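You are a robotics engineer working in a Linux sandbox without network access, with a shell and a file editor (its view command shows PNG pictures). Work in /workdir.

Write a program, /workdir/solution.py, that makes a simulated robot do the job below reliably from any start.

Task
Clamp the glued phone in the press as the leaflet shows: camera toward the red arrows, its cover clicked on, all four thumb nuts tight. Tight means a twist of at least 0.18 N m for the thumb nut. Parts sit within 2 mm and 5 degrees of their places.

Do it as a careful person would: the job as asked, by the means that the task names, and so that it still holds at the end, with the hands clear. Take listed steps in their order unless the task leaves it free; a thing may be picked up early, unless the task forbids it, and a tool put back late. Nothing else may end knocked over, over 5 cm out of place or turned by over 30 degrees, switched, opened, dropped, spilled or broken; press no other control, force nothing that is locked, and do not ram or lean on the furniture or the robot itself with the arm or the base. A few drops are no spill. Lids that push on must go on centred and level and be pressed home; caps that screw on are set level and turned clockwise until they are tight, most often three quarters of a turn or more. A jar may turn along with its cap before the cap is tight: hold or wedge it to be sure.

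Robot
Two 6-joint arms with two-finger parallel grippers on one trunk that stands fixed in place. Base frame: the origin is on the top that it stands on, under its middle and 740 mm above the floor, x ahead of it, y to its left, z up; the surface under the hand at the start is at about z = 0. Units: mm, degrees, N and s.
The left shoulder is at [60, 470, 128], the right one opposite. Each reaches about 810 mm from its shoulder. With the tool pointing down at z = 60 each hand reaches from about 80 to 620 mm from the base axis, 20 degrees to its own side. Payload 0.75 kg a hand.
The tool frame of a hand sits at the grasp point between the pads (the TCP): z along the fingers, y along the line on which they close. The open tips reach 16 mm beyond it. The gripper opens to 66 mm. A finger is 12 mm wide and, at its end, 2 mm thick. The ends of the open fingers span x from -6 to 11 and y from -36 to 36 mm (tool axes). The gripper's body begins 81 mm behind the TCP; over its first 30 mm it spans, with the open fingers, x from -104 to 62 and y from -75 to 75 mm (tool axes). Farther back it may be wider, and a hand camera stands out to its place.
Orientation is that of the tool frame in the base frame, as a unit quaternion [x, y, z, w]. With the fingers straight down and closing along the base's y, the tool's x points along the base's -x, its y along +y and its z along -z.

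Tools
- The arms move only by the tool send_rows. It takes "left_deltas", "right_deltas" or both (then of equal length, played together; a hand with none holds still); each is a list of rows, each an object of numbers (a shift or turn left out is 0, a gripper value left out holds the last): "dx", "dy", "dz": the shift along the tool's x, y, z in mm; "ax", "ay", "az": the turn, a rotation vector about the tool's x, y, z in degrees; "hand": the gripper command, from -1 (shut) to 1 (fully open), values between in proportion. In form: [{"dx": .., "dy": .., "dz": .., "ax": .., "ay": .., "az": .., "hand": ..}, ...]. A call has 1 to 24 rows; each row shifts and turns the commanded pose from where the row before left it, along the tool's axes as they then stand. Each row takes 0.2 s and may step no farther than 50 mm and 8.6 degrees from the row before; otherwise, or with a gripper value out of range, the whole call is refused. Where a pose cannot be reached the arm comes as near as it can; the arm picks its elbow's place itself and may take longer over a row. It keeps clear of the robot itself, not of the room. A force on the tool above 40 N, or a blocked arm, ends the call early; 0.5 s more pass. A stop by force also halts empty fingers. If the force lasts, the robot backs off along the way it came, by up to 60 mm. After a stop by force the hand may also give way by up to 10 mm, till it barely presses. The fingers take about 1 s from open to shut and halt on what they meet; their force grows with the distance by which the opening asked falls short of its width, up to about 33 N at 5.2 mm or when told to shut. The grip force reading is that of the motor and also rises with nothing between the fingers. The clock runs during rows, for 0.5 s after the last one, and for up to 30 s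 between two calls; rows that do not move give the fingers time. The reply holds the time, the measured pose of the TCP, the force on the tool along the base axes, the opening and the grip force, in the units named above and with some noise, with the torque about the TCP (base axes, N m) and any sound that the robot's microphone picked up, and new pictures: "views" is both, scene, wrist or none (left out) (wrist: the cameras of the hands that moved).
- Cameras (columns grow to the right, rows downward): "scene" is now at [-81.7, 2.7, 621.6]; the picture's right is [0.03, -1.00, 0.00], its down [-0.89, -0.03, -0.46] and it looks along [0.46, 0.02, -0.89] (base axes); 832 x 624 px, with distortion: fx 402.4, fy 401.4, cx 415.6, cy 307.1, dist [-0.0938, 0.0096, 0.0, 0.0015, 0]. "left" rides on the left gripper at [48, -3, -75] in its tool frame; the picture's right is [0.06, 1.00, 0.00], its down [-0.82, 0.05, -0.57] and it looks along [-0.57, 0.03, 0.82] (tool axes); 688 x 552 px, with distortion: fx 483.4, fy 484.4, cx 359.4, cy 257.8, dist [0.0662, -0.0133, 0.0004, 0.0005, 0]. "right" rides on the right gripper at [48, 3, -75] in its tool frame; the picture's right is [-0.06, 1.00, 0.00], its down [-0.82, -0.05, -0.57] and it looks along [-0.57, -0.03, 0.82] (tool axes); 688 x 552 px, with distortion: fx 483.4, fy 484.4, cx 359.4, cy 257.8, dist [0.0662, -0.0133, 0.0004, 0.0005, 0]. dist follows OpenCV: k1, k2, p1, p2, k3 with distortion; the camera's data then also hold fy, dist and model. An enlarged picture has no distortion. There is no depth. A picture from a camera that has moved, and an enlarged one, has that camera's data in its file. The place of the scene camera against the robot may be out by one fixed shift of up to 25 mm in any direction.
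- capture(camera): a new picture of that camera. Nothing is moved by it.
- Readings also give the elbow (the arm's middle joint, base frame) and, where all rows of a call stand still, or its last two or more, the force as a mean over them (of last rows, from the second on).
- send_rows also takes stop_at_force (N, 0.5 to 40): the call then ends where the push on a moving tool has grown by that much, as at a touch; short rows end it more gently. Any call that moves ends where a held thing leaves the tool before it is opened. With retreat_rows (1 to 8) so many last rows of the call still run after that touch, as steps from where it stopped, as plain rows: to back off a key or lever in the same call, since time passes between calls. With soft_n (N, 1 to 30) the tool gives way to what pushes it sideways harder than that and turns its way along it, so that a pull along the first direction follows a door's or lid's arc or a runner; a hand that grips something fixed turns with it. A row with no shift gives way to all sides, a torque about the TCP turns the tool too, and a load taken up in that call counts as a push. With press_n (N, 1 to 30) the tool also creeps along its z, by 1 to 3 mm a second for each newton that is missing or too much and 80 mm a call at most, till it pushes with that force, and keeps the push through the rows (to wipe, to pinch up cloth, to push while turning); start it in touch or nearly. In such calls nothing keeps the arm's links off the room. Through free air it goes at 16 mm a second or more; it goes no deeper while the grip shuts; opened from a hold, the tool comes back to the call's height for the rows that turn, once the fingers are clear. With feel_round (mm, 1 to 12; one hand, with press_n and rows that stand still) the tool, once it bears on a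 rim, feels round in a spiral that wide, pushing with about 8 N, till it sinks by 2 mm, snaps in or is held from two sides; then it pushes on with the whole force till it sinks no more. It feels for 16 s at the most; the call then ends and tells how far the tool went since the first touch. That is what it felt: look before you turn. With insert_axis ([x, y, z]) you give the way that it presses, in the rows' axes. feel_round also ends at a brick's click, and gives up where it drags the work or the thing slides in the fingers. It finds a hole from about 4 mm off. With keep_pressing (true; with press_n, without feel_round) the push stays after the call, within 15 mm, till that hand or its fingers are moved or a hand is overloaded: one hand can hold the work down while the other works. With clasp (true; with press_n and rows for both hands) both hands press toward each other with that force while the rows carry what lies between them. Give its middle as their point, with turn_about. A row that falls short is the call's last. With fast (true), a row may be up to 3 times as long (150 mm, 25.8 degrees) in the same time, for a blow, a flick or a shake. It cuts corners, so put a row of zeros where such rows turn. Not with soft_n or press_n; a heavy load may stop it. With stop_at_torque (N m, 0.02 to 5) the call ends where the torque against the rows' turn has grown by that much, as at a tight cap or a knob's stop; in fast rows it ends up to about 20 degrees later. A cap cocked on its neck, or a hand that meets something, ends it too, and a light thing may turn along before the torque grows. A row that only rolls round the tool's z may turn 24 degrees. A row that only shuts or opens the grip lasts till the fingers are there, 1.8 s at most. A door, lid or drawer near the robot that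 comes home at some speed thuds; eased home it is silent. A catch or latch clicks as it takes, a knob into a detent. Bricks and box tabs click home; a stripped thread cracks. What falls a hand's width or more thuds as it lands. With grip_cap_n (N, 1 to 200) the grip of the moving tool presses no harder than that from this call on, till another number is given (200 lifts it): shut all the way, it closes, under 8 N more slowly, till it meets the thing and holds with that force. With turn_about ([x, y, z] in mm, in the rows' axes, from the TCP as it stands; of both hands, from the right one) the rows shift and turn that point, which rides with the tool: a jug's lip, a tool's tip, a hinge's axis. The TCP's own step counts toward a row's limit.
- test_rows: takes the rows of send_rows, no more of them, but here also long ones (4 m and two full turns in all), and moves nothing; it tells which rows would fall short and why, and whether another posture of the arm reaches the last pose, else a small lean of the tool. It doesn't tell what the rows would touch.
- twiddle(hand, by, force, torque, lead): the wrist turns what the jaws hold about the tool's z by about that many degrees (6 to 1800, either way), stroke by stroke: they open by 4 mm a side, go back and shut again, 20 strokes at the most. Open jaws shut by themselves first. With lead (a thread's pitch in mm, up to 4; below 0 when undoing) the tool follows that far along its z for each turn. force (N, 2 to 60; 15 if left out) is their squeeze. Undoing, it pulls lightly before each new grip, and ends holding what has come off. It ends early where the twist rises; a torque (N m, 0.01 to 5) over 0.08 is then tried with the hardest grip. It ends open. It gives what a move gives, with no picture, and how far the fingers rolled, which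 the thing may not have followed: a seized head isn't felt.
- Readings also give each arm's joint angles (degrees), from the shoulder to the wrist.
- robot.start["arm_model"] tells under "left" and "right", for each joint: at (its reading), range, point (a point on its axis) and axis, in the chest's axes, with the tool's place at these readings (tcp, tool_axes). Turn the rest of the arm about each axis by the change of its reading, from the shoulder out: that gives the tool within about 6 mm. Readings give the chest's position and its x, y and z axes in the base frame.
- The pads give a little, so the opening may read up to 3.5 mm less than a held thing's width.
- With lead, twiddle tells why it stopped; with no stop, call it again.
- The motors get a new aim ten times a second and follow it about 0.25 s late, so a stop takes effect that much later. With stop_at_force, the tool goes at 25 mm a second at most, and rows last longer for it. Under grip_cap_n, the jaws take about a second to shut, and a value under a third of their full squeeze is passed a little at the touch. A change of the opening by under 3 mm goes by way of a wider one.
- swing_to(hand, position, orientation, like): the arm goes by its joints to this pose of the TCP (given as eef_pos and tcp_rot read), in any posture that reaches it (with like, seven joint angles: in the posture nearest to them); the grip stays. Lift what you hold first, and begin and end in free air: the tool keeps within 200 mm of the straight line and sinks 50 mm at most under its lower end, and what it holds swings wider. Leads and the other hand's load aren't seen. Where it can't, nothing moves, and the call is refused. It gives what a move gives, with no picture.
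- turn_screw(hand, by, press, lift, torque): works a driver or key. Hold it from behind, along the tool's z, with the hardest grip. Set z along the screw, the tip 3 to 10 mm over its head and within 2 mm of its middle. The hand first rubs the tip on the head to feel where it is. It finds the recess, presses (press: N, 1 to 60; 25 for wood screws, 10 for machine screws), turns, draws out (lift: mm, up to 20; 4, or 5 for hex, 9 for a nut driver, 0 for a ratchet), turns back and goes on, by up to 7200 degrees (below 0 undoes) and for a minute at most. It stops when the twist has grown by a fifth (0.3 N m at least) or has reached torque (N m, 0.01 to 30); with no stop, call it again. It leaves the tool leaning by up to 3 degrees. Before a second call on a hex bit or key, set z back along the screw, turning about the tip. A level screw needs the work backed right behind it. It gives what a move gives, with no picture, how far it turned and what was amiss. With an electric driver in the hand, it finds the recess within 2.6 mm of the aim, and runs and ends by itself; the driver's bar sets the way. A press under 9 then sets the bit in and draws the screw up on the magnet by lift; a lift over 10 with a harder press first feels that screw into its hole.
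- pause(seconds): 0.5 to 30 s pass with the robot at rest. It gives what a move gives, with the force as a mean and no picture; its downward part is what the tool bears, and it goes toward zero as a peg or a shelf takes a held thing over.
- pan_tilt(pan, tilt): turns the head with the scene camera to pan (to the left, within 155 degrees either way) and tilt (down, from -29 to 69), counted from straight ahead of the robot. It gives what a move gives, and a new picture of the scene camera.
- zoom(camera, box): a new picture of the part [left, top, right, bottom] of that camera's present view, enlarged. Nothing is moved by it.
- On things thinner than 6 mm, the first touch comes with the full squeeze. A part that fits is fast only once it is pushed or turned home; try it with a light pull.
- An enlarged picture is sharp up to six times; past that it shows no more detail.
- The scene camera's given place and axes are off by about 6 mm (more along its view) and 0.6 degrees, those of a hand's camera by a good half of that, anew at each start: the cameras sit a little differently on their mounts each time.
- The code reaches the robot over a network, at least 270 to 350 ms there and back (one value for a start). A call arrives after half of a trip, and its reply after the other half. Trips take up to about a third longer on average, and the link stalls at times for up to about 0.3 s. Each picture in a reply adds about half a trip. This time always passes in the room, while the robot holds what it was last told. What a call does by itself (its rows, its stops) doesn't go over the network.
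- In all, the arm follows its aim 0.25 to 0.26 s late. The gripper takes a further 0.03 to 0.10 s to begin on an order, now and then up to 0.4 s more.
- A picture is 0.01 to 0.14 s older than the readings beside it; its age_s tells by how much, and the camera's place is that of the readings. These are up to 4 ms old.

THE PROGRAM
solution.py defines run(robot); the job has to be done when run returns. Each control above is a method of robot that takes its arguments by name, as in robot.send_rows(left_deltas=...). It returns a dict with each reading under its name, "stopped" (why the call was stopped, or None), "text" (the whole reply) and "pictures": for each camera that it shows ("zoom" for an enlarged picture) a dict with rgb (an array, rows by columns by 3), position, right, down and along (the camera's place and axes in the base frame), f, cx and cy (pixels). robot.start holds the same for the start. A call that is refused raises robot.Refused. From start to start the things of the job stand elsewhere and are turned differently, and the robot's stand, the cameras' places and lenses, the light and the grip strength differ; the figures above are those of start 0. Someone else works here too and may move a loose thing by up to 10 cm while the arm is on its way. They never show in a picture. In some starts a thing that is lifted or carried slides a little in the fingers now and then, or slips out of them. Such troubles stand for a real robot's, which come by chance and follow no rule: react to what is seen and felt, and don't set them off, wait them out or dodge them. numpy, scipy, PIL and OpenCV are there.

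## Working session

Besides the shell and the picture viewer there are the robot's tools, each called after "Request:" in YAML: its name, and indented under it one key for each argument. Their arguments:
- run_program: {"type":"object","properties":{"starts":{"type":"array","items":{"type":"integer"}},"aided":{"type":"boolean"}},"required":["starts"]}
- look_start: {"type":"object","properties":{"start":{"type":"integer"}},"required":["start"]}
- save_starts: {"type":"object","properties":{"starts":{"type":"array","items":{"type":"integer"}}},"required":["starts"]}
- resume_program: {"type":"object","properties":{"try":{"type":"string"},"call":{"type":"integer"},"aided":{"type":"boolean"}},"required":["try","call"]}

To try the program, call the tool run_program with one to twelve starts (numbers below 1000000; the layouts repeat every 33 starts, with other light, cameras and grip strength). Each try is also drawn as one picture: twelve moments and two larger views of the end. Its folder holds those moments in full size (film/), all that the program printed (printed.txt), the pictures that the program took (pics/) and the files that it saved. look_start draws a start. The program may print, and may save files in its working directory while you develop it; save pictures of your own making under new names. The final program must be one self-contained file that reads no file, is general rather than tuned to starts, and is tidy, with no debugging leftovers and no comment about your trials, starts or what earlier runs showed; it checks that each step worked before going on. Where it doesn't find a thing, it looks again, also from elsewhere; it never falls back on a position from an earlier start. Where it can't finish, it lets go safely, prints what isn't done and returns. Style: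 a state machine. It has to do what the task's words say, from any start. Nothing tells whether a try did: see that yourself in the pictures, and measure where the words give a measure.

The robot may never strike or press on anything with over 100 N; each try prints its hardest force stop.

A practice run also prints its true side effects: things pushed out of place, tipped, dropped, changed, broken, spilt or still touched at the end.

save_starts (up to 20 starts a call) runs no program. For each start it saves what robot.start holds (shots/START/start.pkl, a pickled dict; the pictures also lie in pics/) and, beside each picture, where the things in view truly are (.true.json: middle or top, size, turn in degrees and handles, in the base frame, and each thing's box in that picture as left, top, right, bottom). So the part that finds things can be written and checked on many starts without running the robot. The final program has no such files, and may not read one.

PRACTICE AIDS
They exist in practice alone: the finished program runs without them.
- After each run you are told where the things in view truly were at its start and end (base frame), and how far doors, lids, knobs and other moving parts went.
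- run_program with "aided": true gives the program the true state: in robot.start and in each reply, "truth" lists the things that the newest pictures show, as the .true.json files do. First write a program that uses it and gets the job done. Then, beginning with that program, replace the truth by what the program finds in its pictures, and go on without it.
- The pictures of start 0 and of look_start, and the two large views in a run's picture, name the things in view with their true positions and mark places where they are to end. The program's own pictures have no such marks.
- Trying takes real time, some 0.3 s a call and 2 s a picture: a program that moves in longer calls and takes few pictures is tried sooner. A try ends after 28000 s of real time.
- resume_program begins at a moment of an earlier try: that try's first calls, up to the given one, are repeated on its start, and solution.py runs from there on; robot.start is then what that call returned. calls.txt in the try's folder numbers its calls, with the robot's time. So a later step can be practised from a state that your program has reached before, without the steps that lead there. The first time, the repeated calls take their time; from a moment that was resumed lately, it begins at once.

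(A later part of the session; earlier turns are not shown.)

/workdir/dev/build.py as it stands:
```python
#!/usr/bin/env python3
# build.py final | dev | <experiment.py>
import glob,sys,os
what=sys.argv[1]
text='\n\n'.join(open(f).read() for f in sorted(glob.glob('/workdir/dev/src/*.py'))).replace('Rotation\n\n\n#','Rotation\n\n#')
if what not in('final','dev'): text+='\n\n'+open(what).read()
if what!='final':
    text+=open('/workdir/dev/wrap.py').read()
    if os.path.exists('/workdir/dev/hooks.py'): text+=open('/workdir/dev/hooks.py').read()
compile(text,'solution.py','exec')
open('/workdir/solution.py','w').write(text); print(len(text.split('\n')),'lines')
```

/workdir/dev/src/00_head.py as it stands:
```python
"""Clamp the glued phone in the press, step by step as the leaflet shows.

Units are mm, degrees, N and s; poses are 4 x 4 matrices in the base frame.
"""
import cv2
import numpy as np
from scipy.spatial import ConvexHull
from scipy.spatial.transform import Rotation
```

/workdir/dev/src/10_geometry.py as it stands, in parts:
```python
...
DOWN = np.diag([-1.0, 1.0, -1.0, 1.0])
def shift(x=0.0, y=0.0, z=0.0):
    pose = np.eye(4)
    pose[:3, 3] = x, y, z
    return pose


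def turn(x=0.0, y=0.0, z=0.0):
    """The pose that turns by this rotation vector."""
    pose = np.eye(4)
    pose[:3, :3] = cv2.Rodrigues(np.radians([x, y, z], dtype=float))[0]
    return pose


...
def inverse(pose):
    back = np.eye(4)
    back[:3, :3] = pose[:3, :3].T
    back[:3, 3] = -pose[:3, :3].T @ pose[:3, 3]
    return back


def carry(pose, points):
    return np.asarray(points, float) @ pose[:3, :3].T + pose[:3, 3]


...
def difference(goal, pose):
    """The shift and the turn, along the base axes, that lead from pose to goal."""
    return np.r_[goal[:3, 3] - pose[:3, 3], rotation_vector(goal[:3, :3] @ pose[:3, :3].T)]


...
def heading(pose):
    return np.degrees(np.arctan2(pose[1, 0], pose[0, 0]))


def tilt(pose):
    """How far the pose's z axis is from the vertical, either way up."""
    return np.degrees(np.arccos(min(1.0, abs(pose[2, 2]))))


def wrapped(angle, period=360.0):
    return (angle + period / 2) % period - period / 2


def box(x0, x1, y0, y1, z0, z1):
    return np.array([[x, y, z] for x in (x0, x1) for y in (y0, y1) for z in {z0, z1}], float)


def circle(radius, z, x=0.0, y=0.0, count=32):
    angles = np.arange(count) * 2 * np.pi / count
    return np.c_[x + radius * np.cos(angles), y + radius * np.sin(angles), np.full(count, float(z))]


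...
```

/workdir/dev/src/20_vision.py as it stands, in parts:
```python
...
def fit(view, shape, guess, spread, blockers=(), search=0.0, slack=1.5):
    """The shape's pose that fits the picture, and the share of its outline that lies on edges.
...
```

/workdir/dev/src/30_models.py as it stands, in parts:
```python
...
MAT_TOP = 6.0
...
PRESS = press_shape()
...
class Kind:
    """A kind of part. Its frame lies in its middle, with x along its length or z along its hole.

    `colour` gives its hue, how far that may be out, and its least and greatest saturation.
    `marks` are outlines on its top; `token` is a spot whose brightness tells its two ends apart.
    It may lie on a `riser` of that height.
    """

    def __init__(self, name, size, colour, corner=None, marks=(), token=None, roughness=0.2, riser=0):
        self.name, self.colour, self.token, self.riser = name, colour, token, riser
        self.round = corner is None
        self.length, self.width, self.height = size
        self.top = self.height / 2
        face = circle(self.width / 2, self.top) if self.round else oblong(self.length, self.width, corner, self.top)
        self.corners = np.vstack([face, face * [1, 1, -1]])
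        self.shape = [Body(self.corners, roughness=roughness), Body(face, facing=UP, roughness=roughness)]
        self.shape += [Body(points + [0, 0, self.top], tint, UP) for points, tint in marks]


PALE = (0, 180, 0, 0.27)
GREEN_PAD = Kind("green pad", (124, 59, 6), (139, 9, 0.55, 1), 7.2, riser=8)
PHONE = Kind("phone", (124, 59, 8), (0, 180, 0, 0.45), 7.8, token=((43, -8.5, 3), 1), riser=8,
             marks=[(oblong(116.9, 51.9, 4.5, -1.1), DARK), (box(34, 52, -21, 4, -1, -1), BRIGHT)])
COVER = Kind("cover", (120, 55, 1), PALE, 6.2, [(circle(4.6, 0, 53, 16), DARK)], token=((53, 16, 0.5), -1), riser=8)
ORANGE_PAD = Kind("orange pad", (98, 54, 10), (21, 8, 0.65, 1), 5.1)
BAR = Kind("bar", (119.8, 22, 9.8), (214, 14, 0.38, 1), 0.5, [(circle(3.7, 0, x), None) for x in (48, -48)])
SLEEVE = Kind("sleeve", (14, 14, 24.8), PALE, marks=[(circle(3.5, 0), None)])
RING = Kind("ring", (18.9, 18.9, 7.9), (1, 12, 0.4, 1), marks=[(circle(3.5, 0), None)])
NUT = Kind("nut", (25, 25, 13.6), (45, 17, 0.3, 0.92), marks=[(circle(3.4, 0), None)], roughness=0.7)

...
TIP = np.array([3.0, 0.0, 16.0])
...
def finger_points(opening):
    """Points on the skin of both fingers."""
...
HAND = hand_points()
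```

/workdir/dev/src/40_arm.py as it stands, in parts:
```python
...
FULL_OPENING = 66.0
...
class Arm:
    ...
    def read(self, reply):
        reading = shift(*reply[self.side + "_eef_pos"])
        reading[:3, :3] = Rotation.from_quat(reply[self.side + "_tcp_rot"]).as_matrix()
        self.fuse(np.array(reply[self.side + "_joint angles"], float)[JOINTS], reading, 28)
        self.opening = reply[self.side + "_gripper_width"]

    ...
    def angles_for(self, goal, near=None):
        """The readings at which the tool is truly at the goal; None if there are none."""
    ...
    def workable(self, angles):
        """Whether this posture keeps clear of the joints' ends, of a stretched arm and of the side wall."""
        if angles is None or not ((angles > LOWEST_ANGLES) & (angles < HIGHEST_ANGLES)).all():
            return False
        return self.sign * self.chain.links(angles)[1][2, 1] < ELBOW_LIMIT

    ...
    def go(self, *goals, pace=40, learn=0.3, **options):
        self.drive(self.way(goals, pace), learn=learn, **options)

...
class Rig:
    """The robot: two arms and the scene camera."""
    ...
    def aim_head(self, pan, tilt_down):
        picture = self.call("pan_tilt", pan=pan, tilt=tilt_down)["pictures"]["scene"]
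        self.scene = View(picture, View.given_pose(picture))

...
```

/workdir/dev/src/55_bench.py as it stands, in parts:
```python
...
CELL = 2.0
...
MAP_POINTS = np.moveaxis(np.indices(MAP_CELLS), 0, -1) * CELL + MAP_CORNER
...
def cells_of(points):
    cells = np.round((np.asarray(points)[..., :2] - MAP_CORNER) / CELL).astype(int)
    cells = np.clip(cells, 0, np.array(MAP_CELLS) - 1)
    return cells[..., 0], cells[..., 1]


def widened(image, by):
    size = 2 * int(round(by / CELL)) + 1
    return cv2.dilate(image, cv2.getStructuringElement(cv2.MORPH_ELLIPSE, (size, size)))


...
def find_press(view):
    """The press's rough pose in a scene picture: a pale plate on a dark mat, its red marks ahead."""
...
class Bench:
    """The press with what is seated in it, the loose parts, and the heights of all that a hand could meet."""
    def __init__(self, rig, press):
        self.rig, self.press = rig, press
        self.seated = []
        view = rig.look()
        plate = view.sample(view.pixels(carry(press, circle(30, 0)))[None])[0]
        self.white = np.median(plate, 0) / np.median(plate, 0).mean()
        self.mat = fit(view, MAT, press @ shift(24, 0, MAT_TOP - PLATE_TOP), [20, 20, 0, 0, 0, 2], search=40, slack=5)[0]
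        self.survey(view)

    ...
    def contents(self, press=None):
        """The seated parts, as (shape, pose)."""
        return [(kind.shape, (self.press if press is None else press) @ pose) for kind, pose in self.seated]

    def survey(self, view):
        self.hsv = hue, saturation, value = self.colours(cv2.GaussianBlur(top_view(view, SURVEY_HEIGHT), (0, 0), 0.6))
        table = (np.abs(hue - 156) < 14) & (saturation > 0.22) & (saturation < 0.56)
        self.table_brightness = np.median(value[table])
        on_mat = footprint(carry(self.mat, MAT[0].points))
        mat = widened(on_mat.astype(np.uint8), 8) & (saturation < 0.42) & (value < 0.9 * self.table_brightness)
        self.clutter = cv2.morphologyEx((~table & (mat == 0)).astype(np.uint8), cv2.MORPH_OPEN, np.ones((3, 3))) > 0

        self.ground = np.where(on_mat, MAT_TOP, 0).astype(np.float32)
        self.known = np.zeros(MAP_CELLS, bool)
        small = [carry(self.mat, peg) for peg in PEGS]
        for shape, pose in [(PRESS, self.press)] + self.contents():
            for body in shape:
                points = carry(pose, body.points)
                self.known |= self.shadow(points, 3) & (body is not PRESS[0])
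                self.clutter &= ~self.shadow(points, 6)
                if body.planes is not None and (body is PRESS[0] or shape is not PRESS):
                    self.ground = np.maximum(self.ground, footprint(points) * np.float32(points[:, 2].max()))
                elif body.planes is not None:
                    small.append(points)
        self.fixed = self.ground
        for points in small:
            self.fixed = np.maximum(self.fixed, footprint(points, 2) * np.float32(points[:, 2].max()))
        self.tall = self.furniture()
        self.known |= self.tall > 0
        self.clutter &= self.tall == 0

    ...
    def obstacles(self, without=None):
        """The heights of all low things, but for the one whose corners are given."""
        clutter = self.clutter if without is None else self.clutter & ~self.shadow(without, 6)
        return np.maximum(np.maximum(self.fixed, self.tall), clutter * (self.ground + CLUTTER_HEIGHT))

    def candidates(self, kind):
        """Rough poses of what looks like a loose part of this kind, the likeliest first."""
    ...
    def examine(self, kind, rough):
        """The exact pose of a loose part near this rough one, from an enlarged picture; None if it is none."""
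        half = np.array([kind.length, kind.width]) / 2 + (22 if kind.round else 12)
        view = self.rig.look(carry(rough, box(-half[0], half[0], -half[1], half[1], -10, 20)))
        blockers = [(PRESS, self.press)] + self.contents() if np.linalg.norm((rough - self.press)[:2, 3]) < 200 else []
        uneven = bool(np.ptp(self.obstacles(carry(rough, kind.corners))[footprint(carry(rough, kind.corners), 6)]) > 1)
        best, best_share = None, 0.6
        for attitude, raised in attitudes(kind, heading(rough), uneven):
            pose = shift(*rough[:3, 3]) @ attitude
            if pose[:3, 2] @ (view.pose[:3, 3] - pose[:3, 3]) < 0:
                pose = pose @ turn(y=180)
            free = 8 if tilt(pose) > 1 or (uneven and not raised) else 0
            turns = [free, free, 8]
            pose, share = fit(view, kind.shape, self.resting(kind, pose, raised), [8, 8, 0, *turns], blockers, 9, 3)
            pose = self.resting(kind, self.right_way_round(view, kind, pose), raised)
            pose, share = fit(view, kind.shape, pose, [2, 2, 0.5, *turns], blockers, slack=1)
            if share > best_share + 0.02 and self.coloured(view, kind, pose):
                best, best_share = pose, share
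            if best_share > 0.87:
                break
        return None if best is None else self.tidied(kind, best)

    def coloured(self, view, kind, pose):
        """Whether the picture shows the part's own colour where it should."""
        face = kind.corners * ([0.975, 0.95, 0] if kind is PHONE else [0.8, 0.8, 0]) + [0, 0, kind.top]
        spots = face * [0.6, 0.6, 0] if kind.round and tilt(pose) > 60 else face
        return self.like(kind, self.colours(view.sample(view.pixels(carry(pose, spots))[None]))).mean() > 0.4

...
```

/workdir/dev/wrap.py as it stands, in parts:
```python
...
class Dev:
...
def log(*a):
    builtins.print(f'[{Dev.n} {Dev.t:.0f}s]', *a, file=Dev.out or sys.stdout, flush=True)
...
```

View /workdir/start0/pics/000_scene.png

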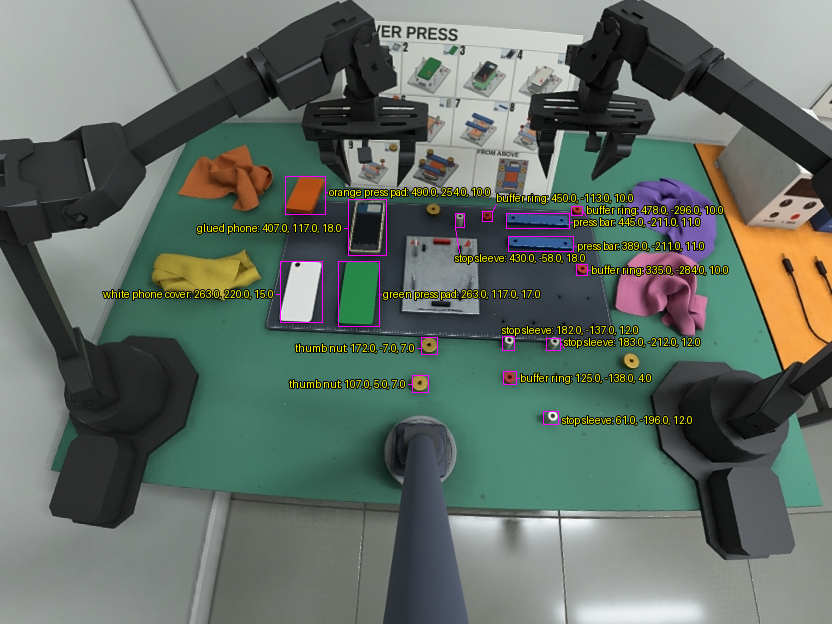

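```bash
cd /workdir && python3 - <<'EOF'
import re
p='dev/src/30_models.py'; s=open(p).read()
s=s.replace('''    It may lie on a `riser` of that height.
    """

    def __init__(self, name, size, colour, corner=None, marks=(), token=None, roughness=0.2, riser=0):
        self.name, self.colour, self.token, self.riser = name, colour, token, riser
''','''    It may lie on a `riser` of that height. The fingertips hold it `grip` above its underside.
    """

    def __init__(self, name, size, colour, corner=None, marks=(), token=None, roughness=0.2, riser=0, grip=1.5):
        self.name, self.colour, self.token, self.riser, self.grip = name, colour, token, riser, grip
''')
s=s.replace('''token=((53, 16, 0.5), -1), riser=8)''','''token=((53, 16, 0.5), -1), riser=8,
             grip=-1.5)''')
s=s.replace('''SLEEVE = Kind("sleeve", (14, 14, 24.8), PALE, marks=[(circle(3.5, 0), None)])''','''SLEEVE = Kind("sleeve", (14, 14, 24.8), PALE, marks=[(circle(3.5, 0), None)], grip=12)''')
s=s.replace('''roughness=0.7)''','''roughness=0.7, grip=3)''')
open(p,'w').write(s)
p='dev/src/55_bench.py'; s=open(p).read()
s=s.replace('''        best, best_share = None, 0.6
''','''        best, best_share = None, 0.58
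''')
s=s.replace('''            if share > best_share + 0.02 and self.coloured(view, kind, pose):
                best, best_share = pose, share
            if best_share > 0.87:
''','''            share -= 0.002 * tilt(pose)
            if share > best_share + 0.02 and self.coloured(view, kind, pose):
                best, best_share = pose, share
            if best_share > 0.8:
''')
s=s.replace('''        blockers = [(PRESS, self.press)] + self.contents() if np.linalg.norm((rough - self.press)[:2, 3]) < 200 else []
''','''        blockers = self.blockers(rough)
''')
s=s.replace('''    def survey(self, view):''','''    def blockers(self, pose):
        """What could hide a loose part at this pose."""
        return [(PRESS, self.press)] + self.contents() if np.linalg.norm((pose - self.press)[:2, 3]) < 200 else []

    def survey(self, view):''')
s+='''
    def inspect(self, seats):
        """Note which of these seats hold their parts, from an enlarged picture of the press."""
        view = self.rig.look(carry(self.press, box(-82, 82, -68, 68, 0, 60)))
        for seat in seats:
            kind, goal = seat.kind, self.press @ seat.pose
            blockers = [(PRESS, self.press)] + self.contents()
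            pose, share = fit(view, kind.shape, goal, [2, 2, 0, 0, 0, 2], blockers, slack=2)
            miss = difference(pose, goal)
            in_place = np.hypot(*miss[:2]) < 1.6 and (kind.round or abs(miss[5]) < 3)
            if share > 0.6 and in_place and self.coloured(view, kind, pose):
                self.seated[seat] = inverse(self.press) @ pose
'''
s=s.replace("self.seated = []","self.seated = {}")
s=s.replace("return [(kind.shape, (self.press if press is None else press) @ pose) for kind, pose in self.seated]","return [(seat.kind.shape, (self.press if press is None else press) @ pose) for seat, pose in self.seated.items()]")
open(p,'w').write(s)
EOF
cat > dev/src/60_plan.py <<'EOF'
# ---------------------------------------------------------------------------
# Planning: which arm takes a part, how, and where it puts it
# ---------------------------------------------------------------------------

TRAVEL_HEIGHT = 125.0
LOOK_BACK = 45.0
LEANS = (0, 12, -12, 24, -24, 35, -35, 45, -45)


def raised(pose):
    return shift(z=max(0.0, TRAVEL_HEIGHT - pose[2, 3])) @ pose


def open_width(kind):
    return min(kind.width + 11, FULL_OPENING)


def grasp_of(kind, yaw, lean):
    """The tool's pose in a part's frame. A nut is held on the axis that the hand rolls about."""
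    height = kind.grip - kind.top + 5 * abs(np.sin(np.radians(lean))) * (kind is not SLEEVE)
    tip = TIP * [kind is not NUT, 1, 1]
    return shift(z=height) @ turn(z=yaw) @ turn(y=lean) @ DOWN @ shift(*-tip)


def steepest_lean(kind):
    """How far the hand may lean while it puts a part into the press."""
    return 0 if kind is NUT else 35 if kind is BAR else 12


class Move:
    """An arm takes a part from `source` to `target` with this grasp; the target is a seat's, or a free spot."""

    def __init__(self, arm, kind, source, grasp, target, cost):
        self.arm, self.kind, self.source, self.grasp, self.target, self.cost = arm, kind, source, grasp, target, cost
        self.seat = None


class Room:
    """How much room the hand has round a part at one pose."""

    def __init__(self, bench, kind, pose, lying_there):
        self.bench, self.kind, self.pose, self.lying_there = bench, kind, pose, lying_there
        heights = bench.obstacles(carry(pose, kind.corners) if lying_there else None).astype(np.float32)
        self.firm = widened(np.maximum(bench.fixed, bench.tall), 2)
        self.near, self.wide = widened(heights, 2), widened(heights, 8)
        self.fingers = finger_points(open_width(kind))

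    def stances(self, arm, lean):
        """The workable grasps with this lean as (cost, yaw, grasp), the best first."""
        kind, found = self.kind, []
        for yaw in range(0, 360, 15 if kind.round else 180):
            grasp = grasp_of(kind, yaw, lean)
            tool = self.pose @ grasp
            fingers, hand = carry(tool, self.fingers), carry(tool, HAND)
            short = max(0.0, (self.firm[cells_of(fingers)] - fingers[:, 2]).max() + 0.5)
            hand_room = (hand[:, 2] - self.wide[cells_of(hand)]).min()
            if tool[2, 2] > -0.64 or short > 0.6 * (kind.height - kind.grip) or hand_room < 4:
                continue
            toward = tool[:2, 3] - arm.shoulder[:2]
            roll = wrapped(heading(tool @ DOWN) - np.degrees(np.arctan2(toward[1], toward[0])))
            stretch = np.linalg.norm(carry(raised(tool), [0, 0, -200]) - arm.shoulder)
            cost = short + 0.004 * abs(roll) + 0.02 * tilt(tool) + 0.02 * max(0.0, stretch - 540)
            for heights, weight in ((self.near, 0.3), (self.wide, 0.04)):
                cost += weight * max(0.0, (heights[cells_of(fingers)] - fingers[:, 2] - short).max())
            if not self.lying_there:
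                cost += 0.015 * np.clip(carry(inverse(tool), self.bench.press[:3, 3])[0] + 30, 0, 90)
            found.append((cost, yaw, grasp @ shift(z=-short)))
        for cost, yaw, grasp in sorted(found, key=lambda stance: stance[0]):
            tool = self.pose @ grasp
            above = raised(tool @ shift(z=-LOOK_BACK * self.lying_there))
            if all(arm.workable(arm.angles_for(pose)) for pose in (above, raised(tool), tool)):
                yield cost, yaw, grasp


def best_move(arms, start, end, steepest):
    """The cheapest way to take a part from one room to another in one go; None if there is none."""
    best, kind = None, start.kind
    for lean in (lean for lean in LEANS if abs(lean) <= steepest):
        if best is not None and best.cost < 0.1 * abs(lean):
            break
        for arm in arms:
            count = 2 if kind.token else 1
            places = list(islice(end.stances(arm, lean), count))
            for (cost, yaw, grasp), (more, end_yaw, _) in product(islice(start.stances(arm, lean), count), places):
                cost += more + 0.06 * abs(lean)
                if (yaw == end_yaw or not kind.token) and (best is None or cost < best.cost):
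                    best = Move(arm, kind, start.pose, grasp, end.pose @ turn(z=end_yaw - yaw), cost)
    return best


def free_spots(bench, kind, near):
    """Poses at which a part can be put down on clear, level ground, the nearest first."""
    heights = bench.obstacles()
    taken = (heights > bench.ground) | (bench.ground > MAT_TOP) | ~bench.plain
    steps = cv2.morphologyEx(bench.ground, cv2.MORPH_GRADIENT, np.ones((3, 3))) > 0
    room, level = (cv2.distanceTransform((~mask).astype(np.uint8), cv2.DIST_L2, 5) * CELL for mask in (taken, steps))
    spots = []
    for yaw in [0] if kind.round else range(0, 180, 30):
        spine = carry(turn(z=yaw), np.linspace(-1, 1, 7)[:, None] * [(kind.length - kind.width) / 2, 0, 0])[:, :2]
        middles = MAP_POINTS[::5, ::5].reshape(-1, 2)
        cells = cells_of(middles[:, None] + spine)
        spare = np.minimum(room[cells].min(1) - 16, level[cells].min(1) - 8) - kind.width / 2
        costs = np.linalg.norm(middles - near, axis=1) - 4 * np.minimum(spare, 12)
        spots += [(cost, yaw, middle) for cost, middle in zip(costs[spare > 0], middles[spare > 0])]
    given = []
    for _, yaw, middle in sorted(spots, key=lambda spot: spot[0]):
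        if all(yaw != other_yaw or np.linalg.norm(middle - other) > 30 for other_yaw, other in given):
            given.append((yaw, middle))
            yield shift(*middle, bench.ground[cells_of(middle)] + kind.top) @ turn(z=yaw)


def plan(bench, pose, seat):
    """The next move that brings the part at this pose to the seat, or to a spot from which it can get there."""
    kind, arms = seat.kind, bench.rig.arms
    ways_up = [pose, pose @ turn(x=180)] if kind.round and tilt(pose) > 60 else [pose]
    starts = [Room(bench, kind, way, True) for way in ways_up]
    end = Room(bench, kind, bench.press @ seat.pose, False)
    if not kind.round or tilt(pose) < 5:
        move = best_move(arms, starts[0], end, steepest_lean(kind))
        if move is not None and (move.cost < 7 or not kind.round):
            move.seat = seat
            return move
    between = np.array([170.0, 0.0])
    for spot in islice(free_spots(bench, kind, between), 12):
        if best_move(arms, Room(bench, kind, spot, True), end, steepest_lean(kind)) is not None:
            moves = [best_move(arms, start, Room(bench, kind, spot, False), 45) for start in starts]
            if any(moves):
                return min(filter(None, moves), key=lambda move: move.cost)
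    return None
EOF
python3 - <<'EOF'
p='/workdir/dev/src/00_head.py'; s=open(p).read()
s=s.replace("import cv2\n","from itertools import islice, product\n\nimport cv2\n"); open(p,'w').write(s)
p='/workdir/dev/src/55_bench.py'; s=open(p).read()
s=s.replace('''        self.clutter = cv2.morphologyEx((~table & (mat == 0)).astype(np.uint8), cv2.MORPH_OPEN, np.ones((3, 3))) > 0
''','''        self.clutter = cv2.morphologyEx((~table & (mat == 0)).astype(np.uint8), cv2.MORPH_OPEN, np.ones((3, 3))) > 0
        self.plain = ~self.clutter
''')
open(p,'w').write(s)
EOF
cat > dev/x3.py <<'EOF'
def run(robot):
    rig=Rig(robot)
    for a in rig.arms:
        a.go(shift(330,a.sign*310,290)@DOWN)
    rig.aim_head(0,62)
    P=find_press(rig.scene)
    P,sh=fit(rig.scene,PRESS,P,[10,10,10,1,1,5],search=8,slack=6)
    z=rig.look(carry(P,box(-90,90,-75,75,0,50)))
    seen,sh=fit(z,PRESS,P,[10,10,10,1,1,2],slack=3)
    T=robot.start['truth']; T=T['things'] if isinstance(T,dict) else T
    ph=[t for t in T if t['name']=='glued phone'][0]['centre']; P=shift(310,ph[1]-142,16)
    log('press',difference(seen,P),sh)
    rig.scene.pose=P@inverse(seen)@rig.scene.pose
    V=[]; lk=rig.look
    def look(points=None):
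        v=lk(points); d=dict(v.__dict__); d['rgb']=v.rgb.astype(np.uint8); d['blurs']={}; V.append(('z' if points is not None else 's',d,None if points is None else points.mean(0),P)); return v
    rig.look=look; Dev.dir=None
    b=Bench(rig,P)
    for k in (GREEN_PAD,PHONE,COVER,ORANGE_PAD,SLEEVE,BAR,RING,NUT):
        want=4 if k.round else 2 if k is BAR else 1; got=0
        for c in b.candidates(k)[:want+2]:
            r=b.examine(k,c); got+=r is not None
            log(k.name,c[:2,3],None if r is None else (r[:3,3],round(tilt(r)),round(heading(r))))
    pickle.dump(V,open('views.pkl','wb'))
EOF
python3 dev/build.py dev/x3.py; df -h /workdir | tail -1
```

```text
1261 lines
/dev/vda        252G  2.0G   80G   3% /
```

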